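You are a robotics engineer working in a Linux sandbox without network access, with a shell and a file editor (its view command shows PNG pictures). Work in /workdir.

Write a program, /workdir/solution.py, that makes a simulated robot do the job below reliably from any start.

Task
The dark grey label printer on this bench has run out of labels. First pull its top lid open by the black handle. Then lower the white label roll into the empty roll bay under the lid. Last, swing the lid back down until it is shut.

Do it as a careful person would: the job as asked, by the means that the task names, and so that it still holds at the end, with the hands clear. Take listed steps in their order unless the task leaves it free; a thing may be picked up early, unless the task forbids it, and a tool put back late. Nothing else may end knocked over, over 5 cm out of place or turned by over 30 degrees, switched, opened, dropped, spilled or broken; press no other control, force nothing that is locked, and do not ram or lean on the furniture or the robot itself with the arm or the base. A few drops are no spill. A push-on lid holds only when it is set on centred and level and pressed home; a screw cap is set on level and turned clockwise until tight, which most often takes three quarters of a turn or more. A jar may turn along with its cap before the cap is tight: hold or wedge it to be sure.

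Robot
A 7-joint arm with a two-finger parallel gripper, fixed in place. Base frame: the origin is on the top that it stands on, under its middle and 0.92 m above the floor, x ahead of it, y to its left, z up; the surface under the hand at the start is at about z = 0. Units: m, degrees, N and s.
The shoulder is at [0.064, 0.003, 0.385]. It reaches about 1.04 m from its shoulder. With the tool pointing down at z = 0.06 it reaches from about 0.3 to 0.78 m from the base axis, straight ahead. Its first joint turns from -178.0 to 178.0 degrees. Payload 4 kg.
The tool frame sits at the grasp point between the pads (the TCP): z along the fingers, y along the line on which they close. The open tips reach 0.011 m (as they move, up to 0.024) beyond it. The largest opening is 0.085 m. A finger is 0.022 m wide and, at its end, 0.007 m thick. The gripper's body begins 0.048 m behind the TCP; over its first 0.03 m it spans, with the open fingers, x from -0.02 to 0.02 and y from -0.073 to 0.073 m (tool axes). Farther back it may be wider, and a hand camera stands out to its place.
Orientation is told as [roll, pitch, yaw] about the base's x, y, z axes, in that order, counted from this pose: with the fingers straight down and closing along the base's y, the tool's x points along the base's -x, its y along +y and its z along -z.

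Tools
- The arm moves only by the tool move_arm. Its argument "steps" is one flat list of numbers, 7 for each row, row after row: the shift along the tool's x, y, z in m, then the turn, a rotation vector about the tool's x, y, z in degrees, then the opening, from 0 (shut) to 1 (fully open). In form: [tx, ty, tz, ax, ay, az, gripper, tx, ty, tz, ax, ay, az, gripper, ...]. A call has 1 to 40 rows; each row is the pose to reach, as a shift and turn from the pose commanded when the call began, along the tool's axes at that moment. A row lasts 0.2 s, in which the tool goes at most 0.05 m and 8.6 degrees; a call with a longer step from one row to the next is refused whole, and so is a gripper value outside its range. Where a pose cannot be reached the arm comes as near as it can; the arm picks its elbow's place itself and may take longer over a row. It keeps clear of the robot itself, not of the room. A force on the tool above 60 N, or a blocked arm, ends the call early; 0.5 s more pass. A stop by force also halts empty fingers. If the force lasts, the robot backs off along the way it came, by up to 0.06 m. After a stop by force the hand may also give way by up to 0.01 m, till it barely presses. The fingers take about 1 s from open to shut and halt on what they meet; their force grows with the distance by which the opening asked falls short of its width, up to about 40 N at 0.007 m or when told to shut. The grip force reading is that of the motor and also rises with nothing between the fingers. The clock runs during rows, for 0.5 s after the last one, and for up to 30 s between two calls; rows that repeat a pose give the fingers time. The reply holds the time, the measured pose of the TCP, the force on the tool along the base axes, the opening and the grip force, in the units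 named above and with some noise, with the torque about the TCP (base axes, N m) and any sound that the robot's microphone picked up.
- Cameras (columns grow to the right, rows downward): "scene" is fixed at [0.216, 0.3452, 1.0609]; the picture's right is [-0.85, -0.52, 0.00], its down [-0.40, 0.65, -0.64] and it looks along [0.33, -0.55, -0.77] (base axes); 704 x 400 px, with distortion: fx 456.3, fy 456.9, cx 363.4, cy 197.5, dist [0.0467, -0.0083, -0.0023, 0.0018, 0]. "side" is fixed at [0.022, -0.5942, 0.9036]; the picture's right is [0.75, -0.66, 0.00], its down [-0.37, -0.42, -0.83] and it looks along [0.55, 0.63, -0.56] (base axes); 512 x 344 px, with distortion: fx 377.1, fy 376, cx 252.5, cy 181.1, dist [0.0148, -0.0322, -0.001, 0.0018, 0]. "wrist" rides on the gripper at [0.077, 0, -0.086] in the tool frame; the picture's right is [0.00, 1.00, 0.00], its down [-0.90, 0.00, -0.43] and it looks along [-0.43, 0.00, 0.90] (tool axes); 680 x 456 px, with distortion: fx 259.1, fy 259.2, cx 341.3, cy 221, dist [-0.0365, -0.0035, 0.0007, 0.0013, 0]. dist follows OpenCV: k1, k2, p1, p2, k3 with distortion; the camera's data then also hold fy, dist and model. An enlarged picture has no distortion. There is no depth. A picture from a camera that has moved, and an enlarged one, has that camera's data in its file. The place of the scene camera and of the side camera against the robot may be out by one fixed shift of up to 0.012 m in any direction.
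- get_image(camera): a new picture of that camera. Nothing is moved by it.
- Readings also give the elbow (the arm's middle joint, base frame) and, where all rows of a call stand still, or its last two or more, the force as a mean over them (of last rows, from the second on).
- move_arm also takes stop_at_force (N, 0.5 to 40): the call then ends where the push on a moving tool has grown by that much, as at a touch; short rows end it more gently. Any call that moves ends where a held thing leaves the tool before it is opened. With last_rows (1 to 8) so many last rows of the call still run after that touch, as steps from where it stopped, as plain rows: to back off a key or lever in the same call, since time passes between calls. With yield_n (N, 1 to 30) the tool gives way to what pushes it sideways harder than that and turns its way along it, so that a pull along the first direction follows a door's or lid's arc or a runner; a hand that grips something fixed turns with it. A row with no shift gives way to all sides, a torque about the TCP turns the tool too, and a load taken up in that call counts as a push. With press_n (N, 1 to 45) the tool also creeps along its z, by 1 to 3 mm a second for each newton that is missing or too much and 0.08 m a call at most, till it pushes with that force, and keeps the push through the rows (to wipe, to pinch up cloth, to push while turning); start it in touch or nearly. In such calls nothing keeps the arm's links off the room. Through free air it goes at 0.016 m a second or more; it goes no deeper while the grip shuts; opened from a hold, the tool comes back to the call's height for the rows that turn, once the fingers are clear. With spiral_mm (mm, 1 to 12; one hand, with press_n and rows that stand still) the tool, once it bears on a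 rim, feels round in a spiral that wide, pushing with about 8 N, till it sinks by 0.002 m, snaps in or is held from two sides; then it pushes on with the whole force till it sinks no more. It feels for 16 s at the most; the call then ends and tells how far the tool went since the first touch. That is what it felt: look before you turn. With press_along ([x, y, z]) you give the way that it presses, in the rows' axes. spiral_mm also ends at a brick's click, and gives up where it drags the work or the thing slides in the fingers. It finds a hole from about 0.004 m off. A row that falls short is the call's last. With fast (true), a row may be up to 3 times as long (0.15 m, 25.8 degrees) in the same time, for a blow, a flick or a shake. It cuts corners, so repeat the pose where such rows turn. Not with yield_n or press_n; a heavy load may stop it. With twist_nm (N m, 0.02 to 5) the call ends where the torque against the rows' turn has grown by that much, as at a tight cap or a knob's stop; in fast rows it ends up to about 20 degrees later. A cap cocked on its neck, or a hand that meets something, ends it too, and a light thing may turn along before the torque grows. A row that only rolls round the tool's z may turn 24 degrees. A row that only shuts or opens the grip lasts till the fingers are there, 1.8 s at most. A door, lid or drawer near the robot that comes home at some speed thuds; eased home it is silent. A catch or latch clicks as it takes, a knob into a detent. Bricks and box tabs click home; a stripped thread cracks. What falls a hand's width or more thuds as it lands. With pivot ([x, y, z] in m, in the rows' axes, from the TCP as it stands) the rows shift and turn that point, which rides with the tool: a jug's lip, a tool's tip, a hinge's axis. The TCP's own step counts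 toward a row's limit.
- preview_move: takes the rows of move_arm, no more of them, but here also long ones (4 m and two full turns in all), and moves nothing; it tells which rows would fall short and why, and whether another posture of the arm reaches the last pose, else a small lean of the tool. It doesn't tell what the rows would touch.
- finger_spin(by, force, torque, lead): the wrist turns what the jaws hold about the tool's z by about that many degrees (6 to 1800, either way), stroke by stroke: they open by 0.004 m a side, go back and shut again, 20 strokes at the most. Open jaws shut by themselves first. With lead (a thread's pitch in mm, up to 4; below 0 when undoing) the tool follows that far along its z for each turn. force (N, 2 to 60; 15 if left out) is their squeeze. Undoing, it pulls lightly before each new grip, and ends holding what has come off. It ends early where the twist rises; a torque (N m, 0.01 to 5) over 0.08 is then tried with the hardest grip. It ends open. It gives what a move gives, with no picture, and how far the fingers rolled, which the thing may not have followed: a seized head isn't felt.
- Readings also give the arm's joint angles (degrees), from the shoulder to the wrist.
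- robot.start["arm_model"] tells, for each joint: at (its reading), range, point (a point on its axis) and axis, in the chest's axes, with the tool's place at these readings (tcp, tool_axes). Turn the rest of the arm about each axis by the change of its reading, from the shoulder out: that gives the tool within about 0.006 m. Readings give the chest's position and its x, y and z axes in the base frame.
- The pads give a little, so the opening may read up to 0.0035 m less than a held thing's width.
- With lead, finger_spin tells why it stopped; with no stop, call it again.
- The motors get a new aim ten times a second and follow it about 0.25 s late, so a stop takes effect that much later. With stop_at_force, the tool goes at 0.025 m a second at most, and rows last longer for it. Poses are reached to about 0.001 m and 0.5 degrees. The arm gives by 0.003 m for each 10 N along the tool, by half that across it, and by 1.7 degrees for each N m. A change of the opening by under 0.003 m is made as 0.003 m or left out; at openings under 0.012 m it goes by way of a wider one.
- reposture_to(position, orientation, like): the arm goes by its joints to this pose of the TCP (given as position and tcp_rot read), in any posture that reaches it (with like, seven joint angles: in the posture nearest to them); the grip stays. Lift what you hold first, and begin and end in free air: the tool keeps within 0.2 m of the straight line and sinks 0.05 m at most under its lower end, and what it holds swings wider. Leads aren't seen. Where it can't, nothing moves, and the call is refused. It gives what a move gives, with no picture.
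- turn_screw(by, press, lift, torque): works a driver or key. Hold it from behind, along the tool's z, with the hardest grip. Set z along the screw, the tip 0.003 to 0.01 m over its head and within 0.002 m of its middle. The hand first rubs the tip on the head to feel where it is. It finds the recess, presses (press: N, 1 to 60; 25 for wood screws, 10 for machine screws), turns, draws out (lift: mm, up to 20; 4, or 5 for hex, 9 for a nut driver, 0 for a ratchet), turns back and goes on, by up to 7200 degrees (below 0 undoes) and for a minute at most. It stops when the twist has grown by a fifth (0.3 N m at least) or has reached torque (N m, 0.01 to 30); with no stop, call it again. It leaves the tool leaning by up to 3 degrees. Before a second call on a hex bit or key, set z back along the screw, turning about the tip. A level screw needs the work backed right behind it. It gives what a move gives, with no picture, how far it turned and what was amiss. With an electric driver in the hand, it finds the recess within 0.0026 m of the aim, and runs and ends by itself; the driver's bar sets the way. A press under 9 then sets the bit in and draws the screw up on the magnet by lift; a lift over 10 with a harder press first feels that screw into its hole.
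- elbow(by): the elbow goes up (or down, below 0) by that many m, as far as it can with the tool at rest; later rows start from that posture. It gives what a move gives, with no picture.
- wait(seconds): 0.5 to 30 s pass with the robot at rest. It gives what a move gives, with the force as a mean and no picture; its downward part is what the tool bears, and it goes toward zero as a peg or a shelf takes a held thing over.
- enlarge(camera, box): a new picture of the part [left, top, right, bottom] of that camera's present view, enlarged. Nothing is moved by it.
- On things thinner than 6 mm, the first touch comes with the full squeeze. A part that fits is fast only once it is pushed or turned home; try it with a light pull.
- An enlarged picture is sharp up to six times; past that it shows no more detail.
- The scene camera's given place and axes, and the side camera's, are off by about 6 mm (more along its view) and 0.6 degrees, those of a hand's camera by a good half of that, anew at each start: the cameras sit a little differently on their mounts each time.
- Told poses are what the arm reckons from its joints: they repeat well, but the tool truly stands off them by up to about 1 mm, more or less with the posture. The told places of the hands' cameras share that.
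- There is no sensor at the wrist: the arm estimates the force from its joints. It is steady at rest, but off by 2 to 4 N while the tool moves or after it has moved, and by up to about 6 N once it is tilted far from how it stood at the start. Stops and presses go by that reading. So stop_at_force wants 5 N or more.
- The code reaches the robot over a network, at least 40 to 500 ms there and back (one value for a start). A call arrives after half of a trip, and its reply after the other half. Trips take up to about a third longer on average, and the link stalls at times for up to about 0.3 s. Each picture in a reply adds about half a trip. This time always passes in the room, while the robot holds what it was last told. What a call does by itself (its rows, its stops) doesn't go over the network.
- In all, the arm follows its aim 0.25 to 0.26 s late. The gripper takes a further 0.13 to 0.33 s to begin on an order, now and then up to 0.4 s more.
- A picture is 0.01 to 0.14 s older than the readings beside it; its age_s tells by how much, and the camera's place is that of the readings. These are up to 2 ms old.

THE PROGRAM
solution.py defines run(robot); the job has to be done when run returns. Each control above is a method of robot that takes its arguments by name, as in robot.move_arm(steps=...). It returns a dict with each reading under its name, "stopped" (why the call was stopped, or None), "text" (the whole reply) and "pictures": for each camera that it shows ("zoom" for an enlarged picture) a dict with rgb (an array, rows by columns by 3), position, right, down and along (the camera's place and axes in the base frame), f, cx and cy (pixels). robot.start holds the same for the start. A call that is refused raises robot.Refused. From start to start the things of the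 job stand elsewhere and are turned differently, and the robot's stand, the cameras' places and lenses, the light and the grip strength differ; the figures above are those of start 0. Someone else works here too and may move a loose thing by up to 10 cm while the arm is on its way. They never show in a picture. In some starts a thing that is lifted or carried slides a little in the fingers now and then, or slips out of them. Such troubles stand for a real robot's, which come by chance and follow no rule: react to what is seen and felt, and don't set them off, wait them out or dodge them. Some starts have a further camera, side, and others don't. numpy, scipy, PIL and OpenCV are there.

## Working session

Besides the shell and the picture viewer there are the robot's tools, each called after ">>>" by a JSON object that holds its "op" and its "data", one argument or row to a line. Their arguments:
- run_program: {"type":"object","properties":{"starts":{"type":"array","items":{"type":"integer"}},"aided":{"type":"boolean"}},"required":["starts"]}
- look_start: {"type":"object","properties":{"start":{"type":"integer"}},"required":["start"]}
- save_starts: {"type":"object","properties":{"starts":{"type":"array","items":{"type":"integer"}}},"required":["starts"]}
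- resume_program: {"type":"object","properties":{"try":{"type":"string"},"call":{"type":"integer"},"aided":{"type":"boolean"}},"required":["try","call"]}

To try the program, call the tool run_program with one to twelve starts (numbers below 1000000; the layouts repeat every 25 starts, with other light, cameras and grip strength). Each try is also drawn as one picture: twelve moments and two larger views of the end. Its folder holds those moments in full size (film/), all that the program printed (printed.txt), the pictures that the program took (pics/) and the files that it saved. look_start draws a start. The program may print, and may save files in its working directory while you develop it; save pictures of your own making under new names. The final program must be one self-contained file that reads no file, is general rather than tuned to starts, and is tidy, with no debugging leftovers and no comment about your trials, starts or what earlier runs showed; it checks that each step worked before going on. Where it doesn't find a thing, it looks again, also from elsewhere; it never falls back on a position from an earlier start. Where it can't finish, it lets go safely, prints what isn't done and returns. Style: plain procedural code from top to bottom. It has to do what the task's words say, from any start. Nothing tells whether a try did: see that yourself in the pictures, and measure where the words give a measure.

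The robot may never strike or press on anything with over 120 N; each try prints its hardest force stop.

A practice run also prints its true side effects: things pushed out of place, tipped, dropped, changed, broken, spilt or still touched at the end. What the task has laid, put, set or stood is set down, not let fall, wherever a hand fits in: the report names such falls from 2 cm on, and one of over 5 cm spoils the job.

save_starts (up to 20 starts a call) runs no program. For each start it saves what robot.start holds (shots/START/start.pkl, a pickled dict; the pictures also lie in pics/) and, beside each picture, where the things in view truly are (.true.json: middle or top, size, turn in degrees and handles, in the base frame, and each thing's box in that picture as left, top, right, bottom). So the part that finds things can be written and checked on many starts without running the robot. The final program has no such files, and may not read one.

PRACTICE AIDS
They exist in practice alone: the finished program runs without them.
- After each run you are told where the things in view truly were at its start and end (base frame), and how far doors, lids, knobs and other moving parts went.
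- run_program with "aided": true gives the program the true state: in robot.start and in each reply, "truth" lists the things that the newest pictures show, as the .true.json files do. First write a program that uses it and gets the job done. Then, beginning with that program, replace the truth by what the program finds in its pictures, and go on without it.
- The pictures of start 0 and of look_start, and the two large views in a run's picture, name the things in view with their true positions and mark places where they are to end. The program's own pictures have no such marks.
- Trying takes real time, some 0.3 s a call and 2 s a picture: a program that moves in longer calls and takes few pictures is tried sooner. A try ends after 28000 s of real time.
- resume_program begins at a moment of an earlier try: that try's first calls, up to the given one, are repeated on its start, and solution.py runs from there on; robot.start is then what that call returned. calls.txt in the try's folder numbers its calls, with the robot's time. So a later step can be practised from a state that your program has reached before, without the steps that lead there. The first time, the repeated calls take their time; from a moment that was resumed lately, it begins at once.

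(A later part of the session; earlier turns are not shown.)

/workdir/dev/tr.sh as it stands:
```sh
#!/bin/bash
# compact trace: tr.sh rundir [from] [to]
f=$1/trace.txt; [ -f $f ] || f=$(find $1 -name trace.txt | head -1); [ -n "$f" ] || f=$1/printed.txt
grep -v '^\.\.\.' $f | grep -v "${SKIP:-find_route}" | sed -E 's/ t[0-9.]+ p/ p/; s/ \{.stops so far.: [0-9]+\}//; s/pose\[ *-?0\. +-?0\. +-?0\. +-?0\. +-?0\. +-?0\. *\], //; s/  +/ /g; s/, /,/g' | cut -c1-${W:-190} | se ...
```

```bash
cd /workdir; python3 dev/sum.py 'runs/014*'; dev/tr.sh runs/014_start31 | cut -c1-230 | sed -n 30,260p
```

```text
014_start25 | P err 0.2,0.0,0.3,-0.20° | lid 91.7:91.8(0.75) | lid -0.0:0.4(0.90) | grip -9 -9 -9 -8 -9 -9 -9 -8 -8
014_start26 | P err -1.3,1.6,0.6,-0.10° | lid 90.8:90.9(0.66) | lid -0.0:-0.1(0.91) | grip -6 -5 -6/2° -6 -7 -8/3° -6 -6
014_start27 | P err 0.7,1.2,0.1,0.30° | lid 87.9:88.4(0.86) | lid -0.0:0.5(0.91) | grip -8 -8 -9 -9 -9 -10 -9 -9
014_start28 | P err 1.3,0.1,0.5,-0.08° | lid 70.1:70.2(0.51) | lid 90.6:90.8(0.66) | lid 64.3:64.1(0.88) | lid -0.0:0.9(0.54,hi) | grip -8 -7 -7 -7 -6 -7 -7 -7
014_start29 | P err -1.6,0.5,0.4,-0.16° | lid 77.3:77.4(0.82) | lid 90.4:90.4(0.63) | lid 69.8:69.8(0.82) | lid -0.0:0.2(0.53) | grip -8 -8 -8 -8 -8 -8 -8 -8
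014_start30 | P err 0.0,-0.3,0.7,-0.22° | lid 69.6:69.5(0.51) | lid 89.9:89.7(0.66) | lid 63.2:63.2(0.81) | lid -0.0:1.5(0.57) | lid -0.0:1.6(0.50) | lid -0.0:0.0(0.94,hi) | grip -8 -8 -8 -8 -8 -8 -8
014_start31 | P err 0.3,0.2,-0.1,0.21° | lid 69.6:69.7(0.55) | lid 90.4:90.2(0.66) | drawn | drawn | drawn | drawn | drawn | drawn | Stopped: the roll did not get into the bay. Not done: put the roll in the bay, shut the lid. | grip -4 -2 -8 -8 -9 -8 -8 -8 -8 -8 -9 -9 -9 -8 -8 -8
014_start32 | P err -1.0,-1.9,0.4,-0.19° | lid 69.5:69.4(0.90,hi) | lid 90.2:90.4(0.72) | lid 63.6:63.7(0.83) | lid -0.0:0.7(0.64) | grip -8 -3 -2 -2 -3 -3
014_start33 | P err 1.9,0.9,0.3,0.02° | lid 91.4:91.8(0.78) | lid -0.0:0.7(0.88) | grip -9 -9 -9 -9 -8 -9 -9 -9 -9
014_start34 | P err -0.6,-0.7,-0.3,-0.16° | lid 69.6:70.5(0.56) | lid 90.5:90.6(0.67) | lid 63.9:63.9(0.84) | lid -0.0:-0.0(0.65) | grip -9 -9 -2 1 -0 1 1
014_start35 | P err -0.4,-0.4,-0.3,-0.01° | lid 69.5:70.0(0.55) | lid 90.3:90.7(0.76) | lid 63.9:64.2(0.84) | lid -0.0:-0.2(0.94,hi) | grip -8 -8 -9/6° -16/14° -5 -5 -6 -7
014_start36 | P err 0.5,-1.4,0.7,-0.22° | lid 65.6:65.9(0.71) | lid 90.7:90.8(0.53) | drawn | lid 60.3:60.3(0.83) | lid -0.0:0.3(0.83) | grip -6 -4 -8 -8 -1/2° -1/2° 0 -1 -2 -1
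29 move_a p[0.599,-0.3164,0.5113] r[-13.4,0.0,45.3] F[-2.9,0.1,0.7] op0.0864/0.6 q[-28,37,2,35,2,94,-105] TRUE lid 90.3
30 move_a p[0.5892,-0.3052,0.5686] r[-13.1,0.0,45.3] F[-0.4,-0.7,-0.7] op0.0853/0.1 q[-28,42,3,15,2,110,-104] TRUE lid 90.4
# fit_lid -> (0.656,90.212)
# measure_lid -> True
33 move_a p[0.5891,-0.305,0.569] r[-13.1,0.0,45.3] F[-0.5,-0.8,-0.8] op0.0564/0.2 q[-28,42,3,15,2,110,-104]
# spot_roll -> [ 0.016 -0.824 0.104]
35 repost p[0.5293,-0.2736,0.7205] r[-27.4,-4.2,45.9] F[0.4,0.0,0.4] op0.0564/0.0 q[-28,27,3,14,1,111,-104]
36 repost p[0.3981,-0.6053,0.5109] r[-17.4,9.6,51.5] F[-0.1,-0.4,-0.8] op0.0564/0.1 q[-59,45,4,22,-1,93,-66]
37 repost p[0.0383,-0.7551,0.254] r[-5.6,10.7,59.3] F[0.7,-1.0,-0.8] op0.0564/0.0 q[-92,64,0,30,0,75,-28]
# spot_roll -> [ 0.002 -0.814 0.104]
# measure_roll -> pose[ 0.0057 -0.8144 0.1036 0. 0. 0. ]
# plan_pick -> (pose[ 0.0057 -0.8144 0.1036 0. 0. 0. ],0,12,[-95,73,0,27,-1,68,-85])
40 repost p[0.0057,-0.7743,0.1541] r[-12.0,0.3,0.0] F[0.7,0.6,-1.1] op0.0564/0.1 q[-94,73,2,27,-2,68,-85]
# spot_roll -> [-0. -0.804 0.104]
# measure_roll -> pose[ 0.0054 -0.8131 0.1027 0. 0. 0. ]
43 move_a p[0.0053,-0.7729,0.139] r[-12.0,-0.1,0.0] F[-0.3,-0.3,0.2] op0.0564/0.0 q[-94,73,1,28,-2,66,-85]
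44 move_a p[0.005,-0.7724,0.0978] r[-11.9,-0.1,0.0] F[-1.2,-2.2,0.8] op0.0564/0.1 q[-94,76,2,30,-3,62,-84]
45 move_a p[0.0056,-0.7735,0.101] r[-12.0,-0.1,0.1] F[1.0,-3.8,3.5] op0.0428/25.1 q[-94,76,2,29,-3,63,-84] TRUE roll ([0.007,-0.811,0.053],1,-10.0)
46 move_a p[0.0132,-0.6602,0.1016] r[-0.8,0.0,0.1] F[-1.7,-4.4,4.4] op0.0388/21.4 q[-93,65,3,54,-3,60,-84] TRUE roll ([0.014,-0.695,0.052],0,-10.0)
47 move_a p[0.0132,-0.6602,0.1016] r[-0.8,0.0,0.1] F[-1.7,-2.3,8.9] op0.0388/21.0 q[-93,65,3,54,-3,61,-84]
# draw_in -> pose[ 0.0135 -0.6938 0.1027 0. 0. 0. ]
48 move_a p[0.0132,-0.6601,0.1014] r[-0.8,0.0,0.1] F[-1.4,-2.5,0.3] op0.0564/0.0 q[-93,65,3,54,-3,60,-84]
49 move_a p[0.0132,-0.6578,0.1508] r[0.0,0.0,0.1] F[-1.0,-1.7,-0.2] op0.0564/0.1 q[-93,62,3,52,-3,67,-84]
50 move_a p[0.0133,-0.6578,0.1504] r[0.0,0.0,0.1] F[-1.0,-1.6,-0.2] op0.0564/0.0 q[-93,62,3,52,-3,67,-84]
# spot_roll -> None
# spot_roll -> [ 0.02 -0.708 0.104]
53 repost p[0.0624,-0.7081,0.2655] r[0.0,-0.2,0.0] F[-1.2,-1.5,0.1] op0.0564/0.1 q[-88,71,21,10,-20,100,-88]
# spot_roll -> [ 0.01 -0.694 0.104]
# measure_roll -> pose[ 0.0128 -0.6948 0.1036 0. 0. 0. ]
# plan_pick -> (pose[ 0.0128 -0.6948 0.1036 -0. -0. -90. ],180,0,[-91,68,0,36,0,75,1])
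56 repost p[0.0479,-0.6944,0.1515] r[0.1,0.0,90.1] F[-1.0,-0.3,-0.4] op0.0564/0.0 q[-90,68,3,37,-2,75,2]
# spot_roll -> None
# measure_roll -> pose[ 0.0125 -0.6963 0.1024 0. 0. 0. ]
59 move_a p[0.0479,-0.6969,0.1362] r[0.2,0.1,90.1] F[-0.1,-2.0,-0.2] op0.0564/0.0 q[-90,70,3,36,-3,74,2]
60 move_a p[0.0479,-0.6958,0.0947] r[0.1,0.0,90.1] F[0.4,-1.3,0.0] op0.0564/0.0 q[-91,72,1,38,-1,70,1]
61 move_a p[0.0484,-0.6959,0.0955] r[0.0,0.0,90.0] F[0.3,-0.1,-0.4] op0.04/25.4 q[-91,72,1,38,-1,70,1] TRUE roll ([0.014,-0.696,0.052],0,-9.0)
62 move_a p[0.0485,-0.693,0.0957] r[-0.1,0.0,90.1] F[-1.0,-2.6,-4.0] op0.04/25.4 q[-91,72,1,39,-1,69,2] TRUE roll ([0.014,-0.693,0.052],0,-9.0)
63 move_a p[0.0487,-0.6931,0.0957] r[0.0,0.0,90.0] F[-0.7,-1.3,-0.4] op0.04/25.7 q[-91,72,1,39,-1,69,1]
# draw_in -> pose[ 0.0127 -0.6938 0.1024 -0. -0. -90. ]
64 move_a p[0.0481,-0.6938,0.0954] r[0.0,0.0,90.0] F[-1.0,-1.8,-1.3] op0.0564/0.1 q[-91,72,1,39,-1,69,1]
65 move_a p[0.0481,-0.6939,0.1506] r[0.0,0.0,90.0] F[-1.1,-1.9,-0.1] op0.0564/0.1 q[-91,68,1,37,-1,75,1]
66 move_a p[0.0482,-0.6938,0.1502] r[0.0,0.0,90.0] F[-1.2,-1.8,-0.2] op0.0564/0.0 q[-91,68,1,37,-1,75,1]
# spot_roll -> None
# spot_roll -> None
# spot_roll -> None
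71 repost p[0.3643,-0.4851,0.4254] r[-0.3,0.0,122.3] F[0.4,-2.5,0.4] op0.0564/0.0 q[-58,38,1,49,-1,93,1]
72 repost p[0.3775,-0.146,0.6102] r[0.0,-0.1,155.2] F[-1.4,-0.5,-1.0] op0.0564/0.0 q[-25,8,0,60,0,112,0]
73 repost p[0.4852,0.0021,0.657] r[0.0,15.0,179.9] F[-1.0,-1.1,-0.1] op0.0564/0.1 q[-1,10,-2,50,0,105,0]
# spot_roll -> None
# spot_roll -> [ 0.024 -0.696 0.104]
77 repost p[0.3743,-0.1542,0.6094] r[-0.2,0.0,153.1] F[0.2,-0.9,0.5] op0.0564/0.0 q[-25,8,2,60,0,112,0]
78 repost p[0.3298,-0.4926,0.4814] r[0.0,-0.1,166.6] F[0.0,-1.5,-0.1] op0.0564/0.1 q[-61,37,2,39,-1,103,49]
79 repost p[-0.0182,-0.6962,0.2647] r[0.0,0.0,179.8] F[-1.5,-2.0,-1.1] op0.0564/0.0 q[-96,67,1,19,0,94,96]
# spot_roll -> [ 0.01 -0.69 0.104]
# measure_roll -> pose[ 0.0132 -0.6944 0.1037 0. 0. 0. ]
# plan_pick -> (pose[ 0.0132 -0.6944 0.1037 -0. -0. -90. ],180,0,[-91,68,0,37,0,75,1])
82 repost p[0.0489,-0.6942,0.1509] r[0.0,-0.2,90.0] F[-0.4,-1.4,0.9] op0.0564/0.0 q[-90,68,2,36,-2,76,2]
# spot_roll -> None
# measure_roll -> pose[ 0.012 -0.6947 0.1025 0. 0. 0. ]
85 move_a p[0.0473,-0.695,0.1353] r[0.0,-0.1,90.0] F[0.3,-1.6,0.0] op0.0564/0.1 q[-90,69,2,37,-2,74,2]
86 move_a p[0.0472,-0.6947,0.0948] r[0.0,-0.2,90.0] F[-0.4,0.2,0.2] op0.0564/0.0 q[-90,72,2,38,-2,70,2]
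87 move_a p[0.0475,-0.6947,0.0953] r[-0.1,0.0,89.9] F[-0.4,0.7,-0.7] op0.04/25.4 q[-90,72,2,38,-2,70,2] TRUE roll ([0.014,-0.694,0.052],0,-8.0)
88 move_a p[0.0473,-0.6924,0.0955] r[-0.3,0.0,90.0] F[-0.7,-0.8,-5.6] op0.04/25.7 q[-91,72,2,39,-3,69,2] TRUE roll ([0.013,-0.692,0.052],0,-8.0)
89 move_a p[0.0478,-0.694,0.0956] r[-0.1,0.1,90.0] F[-0.9,-1.0,0.2] op0.04/25.4 q[-90,72,2,39,-2,69,2] TRUE roll ([0.013,-0.694,0.052],0,-8.0)
# draw_in -> pose[ 0.0121 -0.6937 0.1025 -0. -0. -90. ]
90 move_a p[0.0478,-0.694,0.0958] r[-0.1,0.1,90.0] F[-0.8,-1.1,0.3] op0.0568/0.1 q[-90,72,2,39,-2,69,2]
91 move_a p[0.0475,-0.6933,0.1504] r[-0.1,0.1,90.0] F[-0.4,-1.2,-0.6] op0.0568/0.2 q[-90,68,2,38,-3,74,2]
92 move_a p[0.0476,-0.6933,0.1499] r[-0.1,0.1,90.0] F[-0.6,-1.4,-0.5] op0.0564/0.0 q[-90,68,2,38,-3,74,2]
# spot_roll -> None
# spot_roll -> None
# spot_roll -> None
97 repost p[0.3652,-0.4846,0.4257] r[-0.5,-0.1,122.4] F[-0.6,-1.6,0.1] op0.0568/0.0 q[-58,38,2,49,-2,94,1]
98 repost p[0.3778,-0.1457,0.61] r[0.1,0.0,154.9] F[-1.1,-2.2,-0.3] op0.0568/0.0 q[-25,8,0,60,0,112,0]
99 repost p[0.4856,0.0019,0.657] r[0.2,14.8,-180.0] F[-0.8,-0.8,0.5] op0.0568/0.1 q[-1,10,-2,50,1,105,0]
# spot_roll -> None
# spot_roll -> [ 0.024 -0.696 0.104]
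103 repost p[0.3743,-0.1533,0.6097] r[0.1,-0.1,153.4] F[0.0,-1.6,-1.1] op0.0568/0.1 q[-24,8,3,60,0,112,0]
104 repost p[0.3312,-0.4923,0.4807] r[0.0,-0.2,166.7] F[0.0,-0.4,-0.7] op0.0568/0.1 q[-60,38,2,39,-1,103,49]
105 repost p[-0.0185,-0.6957,0.2656] r[-0.1,0.1,179.8] F[0.3,-0.6,-0.1] op0.0568/0.1 q[-96,67,1,19,-1,95,96]
# spot_roll -> [ 0.01 -0.69 0.104]
# measure_roll -> pose[ 0.0125 -0.6949 0.1037 0. 0. 0. ]
# plan_pick -> (pose[ 0.0125 -0.6949 0.1037 -0. -0. -90. ],180,0,[-91,68,0,36,0,75,1])
108 repost p[0.0478,-0.6946,0.1517] r[0.1,0.1,90.2] F[0.0,-1.1,-0.1] op0.0564/0.1 q[-90,68,3,37,-3,75,2]
# spot_roll -> None
# measure_roll -> pose[ 0.0118 -0.6949 0.1026 0. 0. 0. ]
111 move_a p[0.0469,-0.6951,0.1358] r[0.1,0.1,90.2] F[1.1,-1.3,-1.3] op0.0568/0.1 q[-90,69,3,37,-3,73,2]
112 move_a p[0.0472,-0.6945,0.0954] r[0.1,0.0,90.2] F[-0.1,-1.5,0.9] op0.0564/0.0 q[-91,72,1,39,-1,69,2]
113 move_a p[0.0476,-0.6946,0.0955] r[0.0,0.1,90.1] F[0.4,-1.6,0.0] op0.04/25.2 q[-91,72,1,39,-1,69,2] TRUE roll ([0.013,-0.694,0.052],0,-7.0)
114 move_a p[0.0469,-0.6925,0.0956] r[-0.3,0.0,90.1] F[0.4,-2.0,-6.4] op0.04/25.5 q[-91,72,1,39,-1,69,2] TRUE roll ([0.013,-0.692,0.052],0,-7.0)
115 move_a p[0.0472,-0.6942,0.0955] r[-0.1,0.1,90.1] F[-0.2,-1.0,-1.2] op0.04/25.9 q[-91,72,1,39,-1,69,2] TRUE roll ([0.013,-0.694,0.052],0,-7.0)
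# draw_in -> pose[ 0.0118 -0.6937 0.1026 -0. -0. -90. ]
116 move_a p[0.0473,-0.6944,0.0955] r[0.0,0.1,90.1] F[-0.2,-0.3,-1.3] op0.0568/0.1 q[-91,72,1,39,-1,69,2]
117 move_a p[0.0474,-0.6939,0.1503] r[0.0,0.1,90.1] F[-0.2,-0.9,-0.8] op0.0568/0.0 q[-91,68,1,37,-1,75,2]
118 move_a p[0.0474,-0.6937,0.1502] r[0.0,0.1,90.1] F[0.1,-0.9,-0.8] op0.0568/0.2 q[-91,68,1,37,-1,75,2]
# spot_roll -> None
# spot_roll -> None
# spot_roll -> None
123 repost p[0.3644,-0.4854,0.4252] r[-0.4,0.1,122.6] F[-0.1,-0.4,0.0] op0.0568/0.0 q[-58,38,2,49,-1,93,1]
124 repost p[0.378,-0.146,0.6098] r[-0.1,0.0,154.9] F[-0.8,-1.3,0.5] op0.0568/0.1 q[-26,8,-1,60,0,112,0]
125 repost p[0.4851,0.0018,0.6576] r[0.2,15.1,-179.9] F[-0.8,-1.9,-0.6] op0.0568/0.1 q[-1,10,-2,50,1,105,0]
# spot_roll -> None
# spot_roll -> [ 0.024 -0.696 0.104]
129 repost p[0.3756,-0.1515,0.6102] r[0.0,-0.2,153.8] F[0.4,-0.6,-0.6] op0.0568/0.0 q[-24,8,3,60,0,112,0]
130 repost p[0.3319,-0.492,0.481] r[0.1,-0.1,166.7] F[-0.4,-0.4,-0.6] op0.0568/0.1 q[-61,38,1,39,0,103,48]
131 repost p[-0.0178,-0.6961,0.2652] r[0.0,-0.1,179.9] F[0.0,-0.8,-0.6] op0.0568/0.0 q[-96,67,0,19,0,94,96]
# spot_roll -> [ 0.01 -0.69 0.104]
# measure_roll -> pose[ 0.0122 -0.695 0.1037 0. 0. 0. ]
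# plan_pick -> (pose[ 0.0122 -0.695 0.1037 -0. -0. -90. ],180,0,[-91,68,0,36,0,75,1])
134 repost p[0.0475,-0.6952,0.1515] r[0.0,-0.2,90.2] F[-0.9,-1.7,0.4] op0.0568/0.2 q[-91,69,2,36,-2,76,2]
# spot_roll -> None
# measure_roll -> pose[ 0.0111 -0.6953 0.1026 0. 0. 0. ]
137 move_a p[0.0469,-0.6954,0.1361] r[0.0,-0.2,90.2] F[0.6,-2.0,0.5] op0.0568/0.0 q[-91,70,2,36,-2,74,2]
138 move_a p[0.0467,-0.6954,0.0956] r[0.0,-0.2,90.2] F[-0.1,-2.2,-0.3] op0.0568/0.1 q[-91,72,2,38,-2,70,2]
139 move_a p[0.047,-0.6946,0.0953] r[0.0,-0.2,90.2] F[0.9,-1.0,-0.1] op0.04/25.9 q[-91,72,2,38,-2,70,2] TRUE roll ([0.013,-0.695,0.052],0,-6.0)
140 move_a p[0.0463,-0.6927,0.0954] r[-0.2,-0.3,90.3] F[-0.1,-2.5,-4.2] op0.04/25.3 q[-91,72,2,39,-2,70,2] TRUE roll ([0.012,-0.692,0.052],0,-6.0)
141 move_a p[0.0469,-0.6943,0.0951] r[0.0,-0.1,90.3] F[0.4,-2.6,0.6] op0.04/25.5 q[-91,72,2,38,-2,70,2] TRUE roll ([0.012,-0.694,0.052],0,-6.0)
# draw_in -> pose[ 0.0113 -0.6937 0.1026 -0. -0. -90. ]
142 move_a p[0.0469,-0.6943,0.0952] r[0.0,-0.1,89.8] F[0.6,-1.1,0.1] op0.0568/0.1 q[-91,72,2,38,-2,70,2] TRUE roll ([0.012,-0.694,0.052],0,-7.0)
143 move_a p[0.0468,-0.6936,0.1511] r[0.0,0.0,89.8] F[0.5,1.1,0.2] op0.0568/0.0 q[-91,68,2,37,-2,75,2]
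144 move_a p[0.0466,-0.6936,0.15] r[0.0,-0.1,89.8] F[-0.1,0.2,-0.6] op0.0568/0.0 q[-91,68,2,37,-2,75,2]
# spot_roll -> None
# spot_roll -> None
# spot_roll -> None
149 repost p[0.3649,-0.4851,0.4258] r[-0.4,-0.3,122.2] F[-0.4,-0.8,1.1] op0.0568/0.0 q[-58,38,1,48,-1,94,1]
150 repost p[0.3773,-0.146,0.6096] r[0.2,0.0,155.0] F[-1.4,-1.9,-0.8] op0.0568/0.1 q[-25,8,0,60,0,112,0]
151 repost p[0.4857,0.0024,0.6575] r[0.2,15.1,-179.9] F[-0.6,-1.6,0.1] op0.0568/0.1 q[-2,10,-4,50,1,105,-1]
# spot_roll -> None
# spot_roll -> [ 0.02 -0.696 0.104]
155 repost p[0.3709,-0.161,0.6092] r[0.0,0.1,151.8] F[-1.0,-0.3,0.5] op0.0568/0.1 q[-26,8,2,60,0,112,0]
156 repost p[0.3228,-0.4964,0.4812] r[0.1,-0.1,165.6] F[0.3,-0.3,-0.1] op0.0568/0.0 q[-62,37,1,39,-1,103,48]
157 repost p[-0.0227,-0.6961,0.2656] r[0.0,0.0,-179.8] F[-0.8,-1.2,-0.3] op0.0568/0.0 q[-97,67,0,18,0,95,97]
# spot_roll -> [ 0.006 -0.69 0.104]
# measure_roll -> pose[ 0.0115 -0.6952 0.1037 0. 0. 0. ]
# plan_pick -> (pose[ 0.0115 -0.6952 0.1037 -0. -0. -90. ],180,0,[-91,68,0,36,0,75,1])
160 repost p[0.0467,-0.6955,0.151] r[0.0,-0.1,90.0] F[-0.5,-1.9,-0.9] op0.0568/0.0 q[-91,68,2,36,-2,76,2]
# spot_roll -> None
# measure_roll -> pose[ 0.0107 -0.6953 0.1026 0. 0. 0. ]
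163 move_a p[0.0458,-0.6949,0.1354] r[0.0,-0.1,90.0] F[0.4,-1.3,-0.9] op0.0568/0.1 q[-91,69,2,37,-2,74,2]
164 move_a p[0.0459,-0.6954,0.0954] r[0.0,-0.1,90.0] F[-1.0,-0.9,0.3] op0.0568/0.1 q[-91,72,2,38,-2,70,2]
165 move_a p[0.0463,-0.695,0.0955] r[-0.1,-0.1,90.0] F[-1.2,0.7,0.7] op0.04/25.7 q[-91,72,2,38,-2,70,2] TRUE roll ([0.012,-0.695,0.052],0,-6.0)
166 move_a p[0.0469,-0.6927,0.0958] r[-0.2,-0.2,90.1] F[0.3,-1.7,-4.6] op0.04/25.6 q[-91,72,2,39,-2,70,2] TRUE roll ([0.013,-0.692,0.052],0,-6.0)
167 move_a p[0.0468,-0.6933,0.0956] r[-0.1,-0.1,90.0] F[0.7,-0.7,-0.1] op0.04/25.5 q[-91,72,2,39,-2,70,2] TRUE roll ([0.013,-0.693,0.052],0,-6.0)
# draw_in -> pose[ 0.0108 -0.6936 0.1026 -0. -0. -90. ]
168 move_a p[0.0463,-0.694,0.0955] r[-0.1,0.0,90.0] F[-0.6,-1.4,-0.7] op0.0568/0.0 q[-91,72,2,39,-2,70,2] TRUE roll ([0.013,-0.694,0.052],0,-6.0)
169 move_a p[0.0459,-0.6937,0.1512] r[-0.1,0.0,90.0] F[-1.6,-1.6,-0.5] op0.0568/0.0 q[-91,68,2,37,-2,75,2]
Stopped: the roll did not get into the bay. Not done: put the roll in the bay,shut the lid.
```

View /workdir/runs/014_start31/film.png

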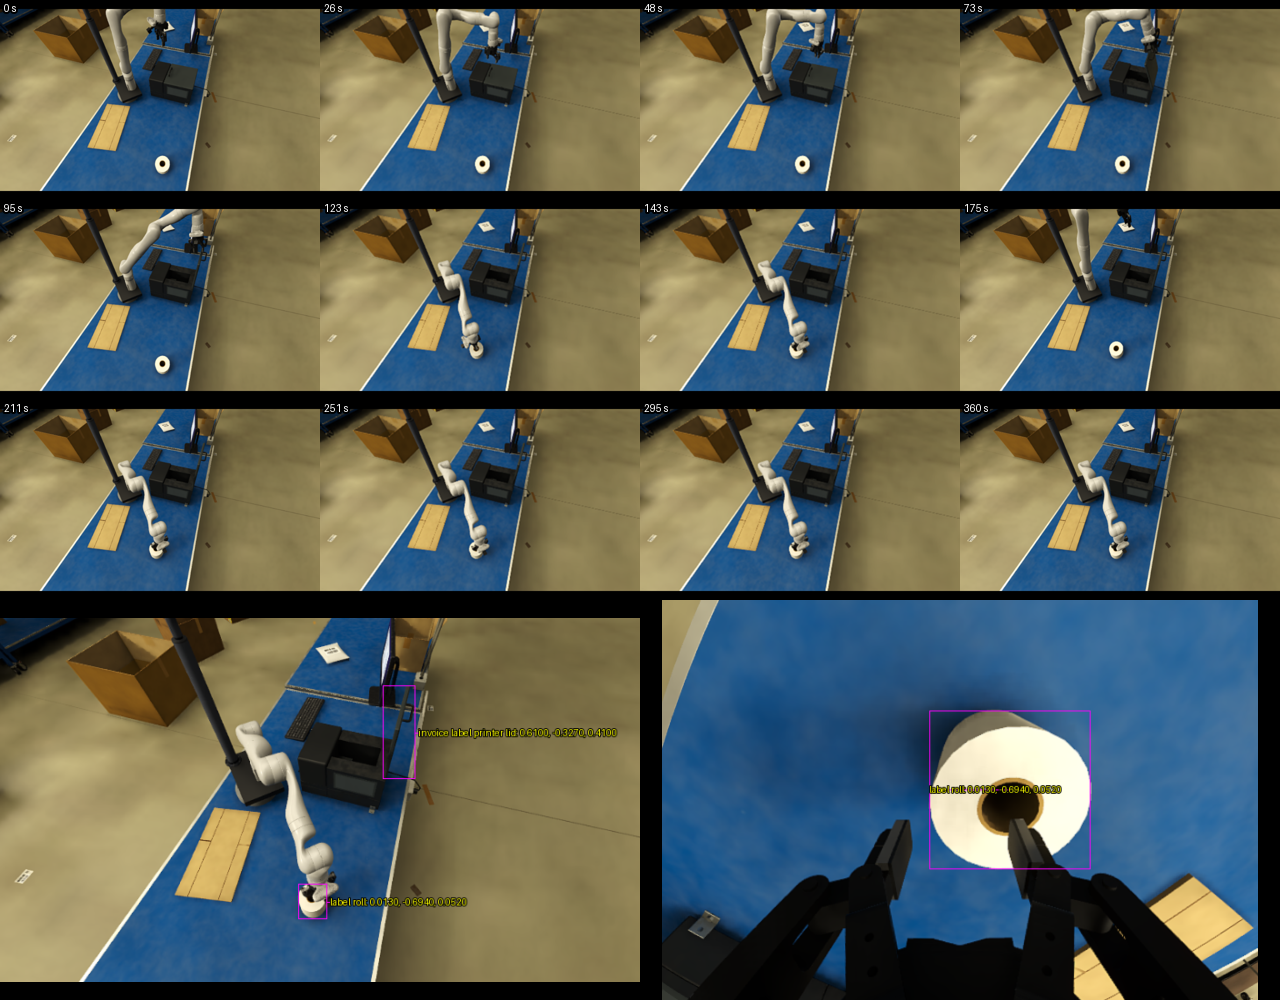

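```bash
cd /workdir; python3 dev/sum.py 'runs/013*' | sed 's/| P err.*| grip/grip/'; grep -B6 -A1 REFUSED runs/013_start11/trace.txt | cut -c1-300; for d in shots/*; do echo -n "$(basename $d):$(ls $d/pics | grep -c 'side.png') "; done; echo; for d in runs/01[34]*; do echo -n "$(basename $d):$(ls $d/pics | grep -c '000_side.png') "; done; cat dev/sum.py
```

```text
013_start1 grip -7 -7 -7 -7 -7 -9/2° -9/3° -8 -7
013_start2 grip -9 -9 -9 -9 -9 -9 -8
013_start3 grip -9 -9 -8 -9 2 8 9 8 8
013_start4 grip -7 -7 -6 -7 -7 -6
013_start5 grip -8 -7 -1 -1 -1 -2 -1 -4
013_start6 grip -4 -1 -8 -8 -8 -8 -8 -9 -8 -8 -8 -8 -8 -8
013_start7 grip -8 -9 -9 -8 -8 -8
013_start8 grip -9 -8 -9 -9 -8 -9 -8 -8
013_start9 grip -8 -7 -9 -2 -2 -2 -3 -2
013_start10 grip -9 -10 -9 -12/7° -16/14° -5/2° -6 -6
013_start11 grip -6 -3 -7 -7 -7 -8 -8 -7 -8 -8 0
013_start12 grip -8 -8 -8 -8 -8 -7 -8 -7
77 move_a t168.5 p[0.2885, 0.501, 0.3693] r[-1.6, -0.1, -44.8] F[0.1, -0.6, 0.8] op0.0532/0.1 q[64, 36, -1, 62, 0, 83, 70]
# roll_is_in_bay -> True
# plan_bar_stroke -> {'hold': {'lean': -75, 'side': 180, 'tilt': -15}, 'width': '0.021', 'start': '66.436', 'end': '0', 'tip_over': '15', 'strain': '21.712', 'joints': '[56, 25, 0, 49, -11, 80, 82]'}
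# plan_finger_stroke -> {'hold': {'lean': -20, 'side': 180, 'tilt': 0}, 'width': '0.085', 'start': '90.436', 'end': '60.436', 'tip_over': '15', 'strain': '6.687', 'joints': '[68, 24, 0, 53, 14, 71, 66]'}
80 move_a t172.2 p[0.2887, 0.5012, 0.3687] r[-1.6, -0.1, -44.8] F[0.1, -0.7, 0.9] op0.0851/0.1 q[64, 36, -1, 62, 0, 83, 70]
# find_route -> [[68, 9, 0, 53, 14, 71, 66], [68, 24, 0, 53, 14, 71, 66]]
81 reposture_to REFUSED it found no way there; nothing moved
# reach_lid -> False
0:1 1:1 10:1 11:1 12:1 2:1 3:1 4:1 5:1 6:1 7:1 8:1 9:1 
013_start1:1 013_start10:1 013_start11:1 013_start12:1 013_start2:1 013_start3:1 013_start4:1 013_start5:1 013_start6:1 013_start7:1 013_start8:1 013_start9:1 014_start25:1 014_start26:1 014_start27:1 014_start28:1 014_start29:1 014_start30:1 014_start31:1 014_start32:1 014_start33:1 014_start34:1 014_start35:1 014_start36:1 import sys,re,glob,ast
import numpy as np
for run in sorted(glob.glob(sys.argv[1]),key=lambda r:int(r.split('start')[1])):
    f=glob.glob(run+'/**/trace.txt',recursive=True)
    if not f: print(run,'no trace'); continue
    L=open(f[0]).read().split('\n'); out=[]; lid=None; roll=None; piv=None; held=False; lastp=None; rel=[]
    for l in L:
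        if l.startswith('TRUE') and 'pivot' in l: d=ast.literal_eval(l[5:]); piv=d['pivot']; ang=np.degrees(np.arctan2(d['axis'][1],d['axis'][0]))
        m=re.search(r' p(\[[^]]*\])',l)
        if m: lastp=np.array(ast.literal_eval(m.group(1)))
        m=re.search(r'TRUE lid (\S+)',l)
        if m: lid=float(m.group(1))
        m=re.search(r'op([\d.]+)/([\d.]+)',l)
        if m: held=0.03<float(m.group(1))<0.05 and float(m.group(2))>10; ff=m.group(2)
        m=re.search(r'TRUE roll (\(.*\))',l)
        if m:
            r=ast.literal_eval(m.group(1))
            if held: rel.append(f"{1000*(lastp[2]-r[0][2]-0.052):.0f}"+(f"/{r[1]}°" if r[1]>1 else ''))
            elif roll is not None and np.linalg.norm(np.array(r[0])-roll[0])>0.012 and not washeld: out.append(f"MOVED@{l.split()[0]} {roll[0]}->{r[0]} tilt{r[1]}")
            roll=r; washeld=held
        if l.startswith('#   printer') and piv:
            v=[float(x) for x in re.findall(r'-?[\d.]+(?:e-?\d+)?',l)]; out.append(f"P err {1000*(v[0]-piv[0]):.1f},{1000*(v[1]-piv[1]):.1f},{1000*v[2]:.1f},{v[5]-ang:.2f}°")
        if l.startswith('# fit_lid'): fl=re.findall(r'-?[\d.]+',l); nf=locals().get('nf',0)+1; best=max(locals().get('best',(0,0)),(float(fl[0]),float(fl[1])))
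        if l.startswith('# measure_lid'): out.append(f"lid {lid}:{best[1]:.1f}({best[0]:.2f}{',hi' if nf>1 else ''})"); nf=0; best=(0,0)
        if 'STOP' in l and 'changed by as much' not in l: out.append('STOP@'+l.split()[0]+' '+l.split('STOP')[1][:40])
        if 'out of reach' in l: out.append('SHORT@'+l.split()[0])
        if 'REFUSED' in l: out.append('REFUSED@'+l.split()[0])
        if re.match(r'# (find_route|measure_roll|reach_lid|measure_held|roll_is_in_bay|plan_finger_stroke) -> (None|False)',l): out.append(l[2:].replace(' -> ','='))
        if l.startswith('# draw_in'): out.append('drawn')
        if l.startswith('Stop'): out.append(l)
    print(run[5:],'|',' | '.join(out),'| grip',' '.join(rel))
```

```bash
cd /workdir; for s in 014_start35 014_start34 013_start3; do echo == $s; grep -n -A28 'plan_pick' runs/$s/trace.txt | tail -32 | cut -c1-250; done
```

```text
== 014_start35
48:# plan_pick -> (pose[  0.5811  -0.1958   0.1036   0.       0.     -15.    ], 180, 0, [-17, 48, 0, 82, 0, 50, 2])
49-# find_route -> ([-17, 48, 0, 82, 0, 50, 2])
50-40 repost t93.7 p[0.6017, -0.1901, 0.2072] r[-0.2, 0.1, -127.1] F[0.7, 0.7, 0.6] op0.0562/0.0 q[-19, 46, 0, 74, 0, 60, 73]
51-41 repost t98.8 p[0.5899, -0.1609, 0.1518] r[-0.1, -0.2, 164.9] F[-0.1, 2.8, 0.8] op0.0562/0.1 q[-17, 48, 0, 82, 0, 50, 2]
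52-# spot_roll -> None
53-# measure_roll -> pose[ 0.5809 -0.1968  0.1025  0.      0.      0.    ]
54-44 move_a t101.1 p[0.5896, -0.1626, 0.1353] r[-0.1, -0.2, 164.9] F[-0.2, 1.5, 1.9] op0.0562/0.0 q[-17, 50, 0, 82, -1, 48, 3]
55-45 move_a t103.3 p[0.5899, -0.1629, 0.095] r[0.0, -0.2, 164.9] F[-0.3, 0.2, 0.2] op0.0562/0.0 q[-17, 54, 0, 83, -1, 44, 3]
56-46 move_a t105.3 p[0.5903, -0.1627, 0.0954] r[-0.1, -0.1, 164.9] F[1.9, 0.9, 0.4] op0.0382/24.9 q[-17, 54, 0, 83, -1, 44, 3]
57-47 move_a t107.1 p[0.5896, -0.1622, 0.1506] r[-0.1, 0.0, 164.9] F[0.0, 0.2, -5.7] op0.0382/24.8 q[-17, 48, 0, 82, -1, 50, 3] TRUE roll ([0.58, -0.197, 0.107], 0, -83.0)
58-48 wait TRUE roll ([0.581, -0.197, 0.107], 0, -83.0)
59-# measure_held -> True
60-#   held pose[ -0.0008   0.0364  -0.0059   0.4676  -0.3875 179.999 ]
61-# find_route -> [[38, 7, 0, 80, 0, 78, 97], [38, 22, 0, 80, 0, 78, 97]]
62-50 repost t112.0 p[0.5847, 0.098, 0.3511] r[5.7, 4.9, -119.8] F[-0.6, -0.7, -4.9] op0.0382/25.0 q[10, 28, -1, 81, 0, 64, 49] TRUE roll ([0.62, 0.081, 0.308], 6, -9.0)
63-51 repost t115.3 p[0.4108, 0.2744, 0.5221] r[14.8, -2.2, -45.4] F[-0.3, 0.8, -7.1] op0.0382/24.7 q[36, 7, -3, 79, 1, 78, 96] TRUE roll ([0.445, 0.305, 0.486], 14, 67.0)
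64-52 repost t116.8 p[0.4266, 0.2878, 0.4029] r[0.3, -0.3, -45.0] F[0.2, -0.2, -5.4] op0.0382/24.9 q[36, 22, -3, 80, 2, 78, 96] TRUE roll ([0.452, 0.312, 0.356], 1, 66.0)
65-53 wait TRUE roll ([0.453, 0.311, 0.356], 1, 66.0)
66-# measure_held -> True
67-#   held pose[ -0.001    0.037   -0.0025  -0.1908  -2.651  179.9757]
68-55 move_a t119.8 p[0.4264, 0.2867, 0.3647] r[1.7, 0.0, -45.1] F[-0.7, -1.2, -6.3] op0.0382/24.9 q[35, 22, -4, 86, 1, 70, 96] TRUE roll ([0.453, 0.312, 0.319], 1, 66.0)
69-56 move_a t128.0 p[0.4257, 0.2863, 0.1881] r[1.7, 0.0, -45.1] F[0.1, 1.1, -4.5] op0.0382/24.9 q[36, 35, -2, 102, 1, 41, 96] STOP stopped in row 7: the force on the tool changed by as much as was asked; the commanded pose now lies on the ro TRUE ro
70-57 move_a t129.3 p[0.4262, 0.2868, 0.1883] r[1.7, 0.0, -45.1] F[0.1, 1.1, 1.4] op0.053/0.1 q[36, 35, -2, 102, 1, 41, 96] TRUE roll ([0.453, 0.312, 0.142], 0, 66.0)
71-58 move_a t130.9 p[0.4262, 0.2862, 0.2378] r[1.7, 0.0, -45.1] F[0.7, 1.2, 0.5] op0.053/0.0 q[36, 31, -3, 99, 2, 49, 96]
72-59 move_a t132.7 p[0.427, 0.287, 0.3705] r[1.7, 0.1, -45.0] F[-0.9, 0.9, -0.6] op0.053/0.0 q[35, 22, -4, 86, 2, 71, 96]
73-# roll_is_in_bay -> True
74-# plan_bar_stroke -> {'hold': {'lean': -75, 'side': 180, 'tilt': 15}, 'width': '0.021', 'start': '70.741', 'end': '0', 'tip_over': '15', 'strain': '24.199', 'joints': '[50, 23, 0, 49, 17, 90, 85]'}
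75-# plan_finger_stroke -> {'hold': {'lean': -9, 'side': 180, 'tilt': 0}, 'width': '0.085', 'start': '90.741', 'end': '64.741', 'tip_over': '15', 'strain': '15.296', 'joints': '[38, 21, 0, 51, -3, 84, 97]'}
76-62 move_a t136.1 p[0.427, 0.2869, 0.37] r[1.7, 0.1, -45.0] F[-0.7, 0.8, -0.6] op0.085/0.1 q[35, 22, -4, 86, 2, 71, 96]
== 014_start34
48:# plan_pick -> (pose[ 0.7448 -0.0498  0.1037  0.      0.      0.    ], 180, 0, [-1, 66, 0, 41, 0, 73, 1])
49-# find_route -> ([-1, 66, 0, 41, 0, 73, 1])
50-40 repost t99.1 p[0.7542, -0.0512, 0.2074] r[-0.2, -0.1, -120.0] F[-0.9, -2.2, 2.0] op0.0563/0.1 q[-4, 66, 1, 31, -1, 83, 65]
51-41 repost t103.2 p[0.7447, -0.0141, 0.1519] r[-0.1, 0.0, -179.8] F[-1.5, 0.3, 3.7] op0.0563/0.1 q[-1, 66, 0, 41, -1, 73, 2]
52-# spot_roll -> None
53-# measure_roll -> pose[ 0.7453 -0.0492  0.1027  0.      0.      0.    ]
54-44 move_a t105.9 p[0.7453, -0.0141, 0.1358] r[-0.1, 0.0, -179.8] F[0.4, 0.6, 2.4] op0.0563/0.1 q[-1, 67, 0, 42, -1, 71, 2]
55-45 move_a t108.2 p[0.7449, -0.0136, 0.0952] r[-0.1, -0.1, -179.8] F[0.5, 0.4, 3.2] op0.0563/0.1 q[-1, 70, 0, 43, -1, 67, 2]
56-46 move_a t110.3 p[0.7451, -0.0143, 0.0958] r[-0.2, 0.0, -179.8] F[0.9, 0.1, 2.6] op0.0387/30.7 q[-1, 70, 0, 43, -1, 67, 2]
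57-47 move_a t112.0 p[0.7449, -0.0136, 0.1503] r[-0.2, -0.1, -179.9] F[-0.2, 1.5, -4.9] op0.0387/30.4 q[-1, 66, 0, 41, -1, 73, 2] TRUE roll ([0.745, -0.049, 0.107], 0, -175.0)
58-# measure_held -> True
59-#   held pose[ -0.0008   0.035   -0.0061   0.2267   0.1852 179.9998]
60-# find_route -> [[13, 15, 0, 75, 0, 90, 97], [38, 22, 0, 79, 0, 79, 97]]
61-50 repost t117.2 p[0.6409, 0.0612, 0.3465] r[-0.4, -0.3, -125.1] F[0.4, 0.2, -4.1] op0.0387/30.3 q[6, 41, 0, 58, 0, 82, 49] TRUE roll ([0.67, 0.041, 0.303], 0, -120.0)
62-51 repost t120.5 p[0.472, 0.0959, 0.4815] r[-0.3, -0.1, -70.5] F[-0.9, 0.1, -4.6] op0.0387/29.9 q[12, 15, -2, 75, 1, 90, 96] TRUE roll ([0.505, 0.107, 0.431], 1, -65.0)
63-52 repost t122.5 p[0.4281, 0.2883, 0.4018] r[-0.5, 0.0, -45.2] F[-1.6, -0.9, -5.6] op0.0387/30.1 q[36, 23, -2, 79, 1, 79, 96] TRUE roll ([0.453, 0.312, 0.349], 1, -39.0)
64-53 wait TRUE roll ([0.453, 0.312, 0.35], 1, -39.0)
65-# measure_held -> True
66-#   held pose[ -0.0005   0.0353   0.0039   0.2604  -1.4263 179.9928]
67-55 move_a t125.7 p[0.4284, 0.2874, 0.3718] r[0.8, -0.1, -45.2] F[-1.8, 0.2, -3.8] op0.0387/30.0 q[36, 23, -3, 84, 1, 72, 96] TRUE roll ([0.454, 0.312, 0.319], 0, -39.0)
68-56 move_a t134.1 p[0.4283, 0.2873, 0.195] r[0.8, 0.0, -45.2] F[-0.8, 0.5, -2.6] op0.0387/30.5 q[36, 35, -2, 100, 2, 44, 96] STOP stopped in row 7: the force on the tool changed by as much as was asked; the commanded pose now lies on the ro TRUE ro
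69-57 move_a t135.5 p[0.4284, 0.2873, 0.1951] r[0.9, 0.0, -45.2] F[-0.6, 0.3, 2.1] op0.0537/0.0 q[36, 35, -2, 100, 2, 44, 96]
70-58 move_a t137.2 p[0.428, 0.2873, 0.2449] r[0.9, 0.0, -45.2] F[0.1, -0.9, 1.1] op0.0537/0.1 q[36, 31, -3, 97, 2, 51, 95]
71-59 move_a t139.7 p[0.4275, 0.2878, 0.3756] r[0.9, -0.5, -45.1] F[-2.2, -0.2, 1.9] op0.0537/0.0 q[35, 22, -5, 84, 2, 73, 95]
72-# roll_is_in_bay -> True
73-# plan_bar_stroke -> {'hold': {'lean': -75, 'side': 180, 'tilt': 15}, 'width': '0.021', 'start': '70.647', 'end': '0', 'tip_over': '15', 'strain': '23.925', 'joints': '[50, 23, 0, 49, 17, 90, 85]'}
74-# plan_finger_stroke -> {'hold': {'lean': -9, 'side': 180, 'tilt': 0}, 'width': '0.085', 'start': '90.647', 'end': '64.647', 'tip_over': '15', 'strain': '14.838', 'joints': '[37, 21, 0, 51, -3, 83, 97]'}
75-62 move_a t143.4 p[0.4275, 0.2878, 0.3757] r[0.9, -0.5, -45.1] F[-2.0, -0.2, 2.0] op0.0851/0.0 q[35, 22, -5, 84, 2, 73, 95]
76-# find_route -> [[37, 6, 0, 51, -3, 83, 97], [37, 21, 0, 51, -3, 83, 97]]
== 013_start3
76:# plan_pick -> (pose[   0.684     0.15      0.1036   -0.       -0.     -165.    ], 0, 0, [10, 59, 0, 57, 0, 64, 5])
77-# find_route -> ([10, 59, 0, 57, 0, 64, 5])
78-43 repost t101.7 p[0.7148, 0.1293, 0.2076] r[-0.1, 0.2, -97.2] F[0.7, -0.2, 0.9] op0.0564/0.0 q[11, 60, 0, 45, 0, 75, 72]
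79-44 repost t105.9 p[0.693, 0.1154, 0.1511] r[0.0, 0.0, -164.9] F[-2.5, -0.8, -0.1] op0.0564/0.0 q[10, 59, 0, 57, 0, 64, 5]
80-# spot_roll -> None
81-# measure_roll -> pose[0.684  0.1502 0.1024 0.     0.     0.    ]
82-47 move_a t108.3 p[0.6931, 0.1162, 0.1359] r[0.1, 0.1, -164.9] F[-1.9, -0.7, 0.8] op0.0564/0.1 q[10, 60, 0, 58, 0, 62, 5]
83-48 move_a t110.5 p[0.6929, 0.1159, 0.0948] r[0.0, 0.0, -164.9] F[-2.9, 0.9, 1.9] op0.0564/0.0 q[10, 64, 0, 58, 0, 58, 5]
84-49 move_a t112.5 p[0.6934, 0.116, 0.0952] r[0.0, 0.1, -165.1] F[-2.1, 0.9, 2.0] op0.0388/28.9 q[10, 64, 0, 58, 0, 58, 5] TRUE roll ([0.684, 0.15, 0.052], 0, -170.0)
85-50 move_a t114.1 p[0.6932, 0.1155, 0.15] r[0.4, 0.0, -165.0] F[-1.7, -1.1, -4.9] op0.0388/28.7 q[10, 59, 0, 57, 0, 64, 4] TRUE roll ([0.684, 0.149, 0.107], 0, -169.0)
86-51 wait TRUE roll ([0.684, 0.149, 0.106], 0, -169.0)
87-52 get_im {'taken': ''} TRUE roll ([0.684, 0.149, 0.107], 0, -169.0)
88-# measure_held -> True
89-#   held pose[-0.001  -0.0357 -0.0058 -0.0289  0.2132 -0.    ]
90-# find_route -> [[12, 15, 0, 75, 0, 90, -82], [37, 22, 0, 79, 0, 79, -82]]
91-53 repost t118.9 p[0.6094, 0.1113, 0.3376] r[0.2, -0.1, 152.6] F[-0.7, 0.9, -6.5] op0.0388/28.9 q[12, 37, 1, 66, -1, 77, -38] TRUE roll ([0.625, 0.142, 0.284], 1, 147.0)
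92-54 repost t121.9 p[0.473, 0.0928, 0.4813] r[0.3, -0.2, 110.6] F[-0.9, 0.9, -5.5] op0.0388/28.8 q[13, 15, 1, 75, 0, 90, -82] TRUE roll ([0.505, 0.106, 0.421], 1, 105.0)
93-55 repost t123.9 p[0.4289, 0.286, 0.4027] r[0.1, 0.1, 135.2] F[-0.5, 0.0, -4.8] op0.0388/29.0 q[37, 22, -1, 79, 0, 79, -83] TRUE roll ([0.453, 0.311, 0.342], 1, 130.0)
94-# measure_held -> True
95-#   held pose[-0.0008 -0.0356  0.0118 -0.9384 -0.2075  0.0018]
96-58 move_a t126.8 p[0.4286, 0.2861, 0.3795] r[-0.5, 0.3, 135.2] F[-1.2, -0.7, -3.3] op0.0388/29.2 q[37, 22, -1, 83, 1, 74, -83] TRUE roll ([0.454, 0.311, 0.319], 1, 130.0)
97-59 move_a t134.8 p[0.4289, 0.2869, 0.202] r[-1.0, 0.4, 135.2] F[-1.3, -0.5, 5.6] op0.0388/29.0 q[38, 34, 0, 100, 1, 44, -83] TRUE roll ([0.455, 0.312, 0.142], 0, 130.0)
98-60 move_a t136.7 p[0.4289, 0.2869, 0.2023] r[-0.9, 0.4, 135.2] F[-1.1, 0.1, 1.4] op0.0536/0.1 q[38, 34, 0, 100, 1, 45, -83]
99-61 move_a t138.3 p[0.4283, 0.2862, 0.2472] r[-0.9, 0.4, 135.2] F[-0.6, -0.3, 1.3] op0.0536/0.2 q[38, 30, 0, 97, 0, 52, -83]
100-62 move_a t140.0 p[0.4288, 0.2864, 0.3855] r[-0.9, 0.4, 135.2] F[-1.0, 1.0, -0.1] op0.0536/0.0 q[38, 22, 0, 83, 0, 74, -83]
101-# roll_is_in_bay -> True
102-# plan_bar_stroke -> {'hold': {'lean': -75, 'side': 180, 'tilt': 15}, 'width': '0.021', 'start': '70.889', 'end': '0', 'tip_over': '15', 'strain': '24.356', 'joints': '[50, 23, 0, 49, 16, 90, 85]'}
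103-# plan_finger_stroke -> {'hold': {'lean': -9, 'side': 0, 'tilt': 0}, 'width': '0.085', 'start': '90.889', 'end': '64.889', 'tip_over': '15', 'strain': '17.268', 'joints': '[37, 21, 0, 51, -3, 84, -82]'}
104-65 move_a t143.4 p[0.4289, 0.2864, 0.3849] r[-0.8, 0.4, 135.2] F[-1.1, 1.1, 0.3] op0.0852/0.1 q[38, 22, 0, 83, 0, 74, -83]
```

```bash
cd /workdir; ls runs/014_start33 runs/014_start33/film runs/014_start33/pics | head -80; cat dev/mont.py; cat dev/ov.py | head -60
```

```text
runs/014_start33:
calls.txt
film
film.png
pics
printed.txt
solution.py
trace.txt
views.pkl

runs/014_start33/film:
00_0s.png
01_18s.png
02_31s.png
03_48s.png
04_59s.png
05_74s.png
06_81s.png
07_94s.png
08_105s.png
09_123s.png
10_141s.png
11_150s.png

runs/014_start33/pics:
000_scene.json
000_scene.png
000_side.json
000_side.png
000_wrist.json
000_wrist.png
008_wrist.json
008_wrist.png
012_wrist.json
012_wrist.png
016_wrist.json
016_wrist.png
020_wrist.json
020_wrist.png
035_wrist.json
035_wrist.png
038_scene.json
038_scene.png
045_wrist.json
045_wrist.png
049_wrist.json
049_wrist.png
056_wrist.json
056_wrist.png
063_wrist.json
063_wrist.png
071_wrist.json
071_wrist.png
087_wrist.json
087_wrist.png
import sys,cv2,numpy as np
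# usage: mont.py out cols gamma scale files...
out,cols,g,sc=sys.argv[1],int(sys.argv[2]),float(sys.argv[3]),float(sys.argv[4])
ims=[]
for f in sys.argv[5:]:
    im=cv2.imread(f); im=(255*(im/255.)**g).astype(np.uint8); im=cv2.resize(im,None,fx=sc,fy=sc,interpolation=cv2.INTER_AREA if sc<1 else cv2.INTER_CUBIC)
    cv2.putText(im,'/'.join(f.split('/')[-3:]).replace('pics/','')[-34:],(3,12),0,0.42,(0,255,255),1); ims.append(im)
h=max(i.shape[0] for i in ims); w=max(i.shape[1] for i in ims)
rows=(len(ims)+cols-1)//cols; M=np.zeros((rows*h,cols*w,3),np.uint8)
for k,i in enumerate(ims): M[k//cols*h:k//cols*h+i.shape[0],k%cols*w:k%cols*w+i.shape[1]]=i
cv2.imwrite(out,M)
import sys,json; sys.path.insert(0,'dev')
from t2 import *
from PIL import Image
np.set_printoptions(precision=4,suppress=True,linewidth=160)
def lview(png,mount=np.eye(4)):
    j=json.load(open(png[:-4]+'.json'))
    pic=dict(j); pic['rgb']=np.array(Image.open(png).convert('RGB'))
    pose=shift(*pic['position']); pose[:3,:3]=Rotation.from_matrix(np.c_[pic['right'],pic['down'],pic['along']]).as_matrix()
    lens=np.array([[pic['f'],0,pic['cx']],[0,pic.get('fy',pic['f']),pic['cy']],[0,0,1]])
    v=SimpleNamespace(rgb=np.asarray(pic['rgb'],np.float32),pose=pose@mount,lens=lens,wrist=True,distortion=np.array(pic.get('dist',np.zeros(5)),float))
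    hid=np.zeros(v.rgb.shape[:2],np.float32); hid[int(0.72*len(hid)):]=1; v.free=1-hid
    return v
def draw(v,model,pose,mount=np.eye(4),search=4,sc=2,gamma=0.6):
    im=(255*(v.rgb/255)**gamma).astype(np.uint8); im=cv2.resize(im,None,fx=sc,fy=sc,interpolation=cv2.INTER_CUBIC)
    pts,ac,ed,c=match_outline(v,model,pose,mount,search)
    px=project(v,place(pose,pts),mount)
    for p,e,k in zip(px,ed,c):
        cv2.circle(im,tuple(((p+0.5)*sc).astype(int)),1,(0,255,0),-1)
        cv2.circle(im,tuple(((e+0.5)*sc).astype(int)),1,(255,0,0) if k>8 else (0,0,255),-1)
    return im
def grid(ims,cols,out):
    while len(ims)%cols: ims.append(np.zeros_like(ims[0]))
    Image.fromarray(np.vstack([np.hstack(ims[i:i+cols]) for i in range(0,len(ims),cols)])).save(out)
```

```bash
cd /workdir; r=runs/014_start33; python3 dev/mont.py /tmp/a.png 2 0.6 1.0 $r/film/08_105s.png $r/pics/063_wrist.png $r/pics/071_wrist.png $r/pics/087_wrist.png
```

```text
(no output)
```

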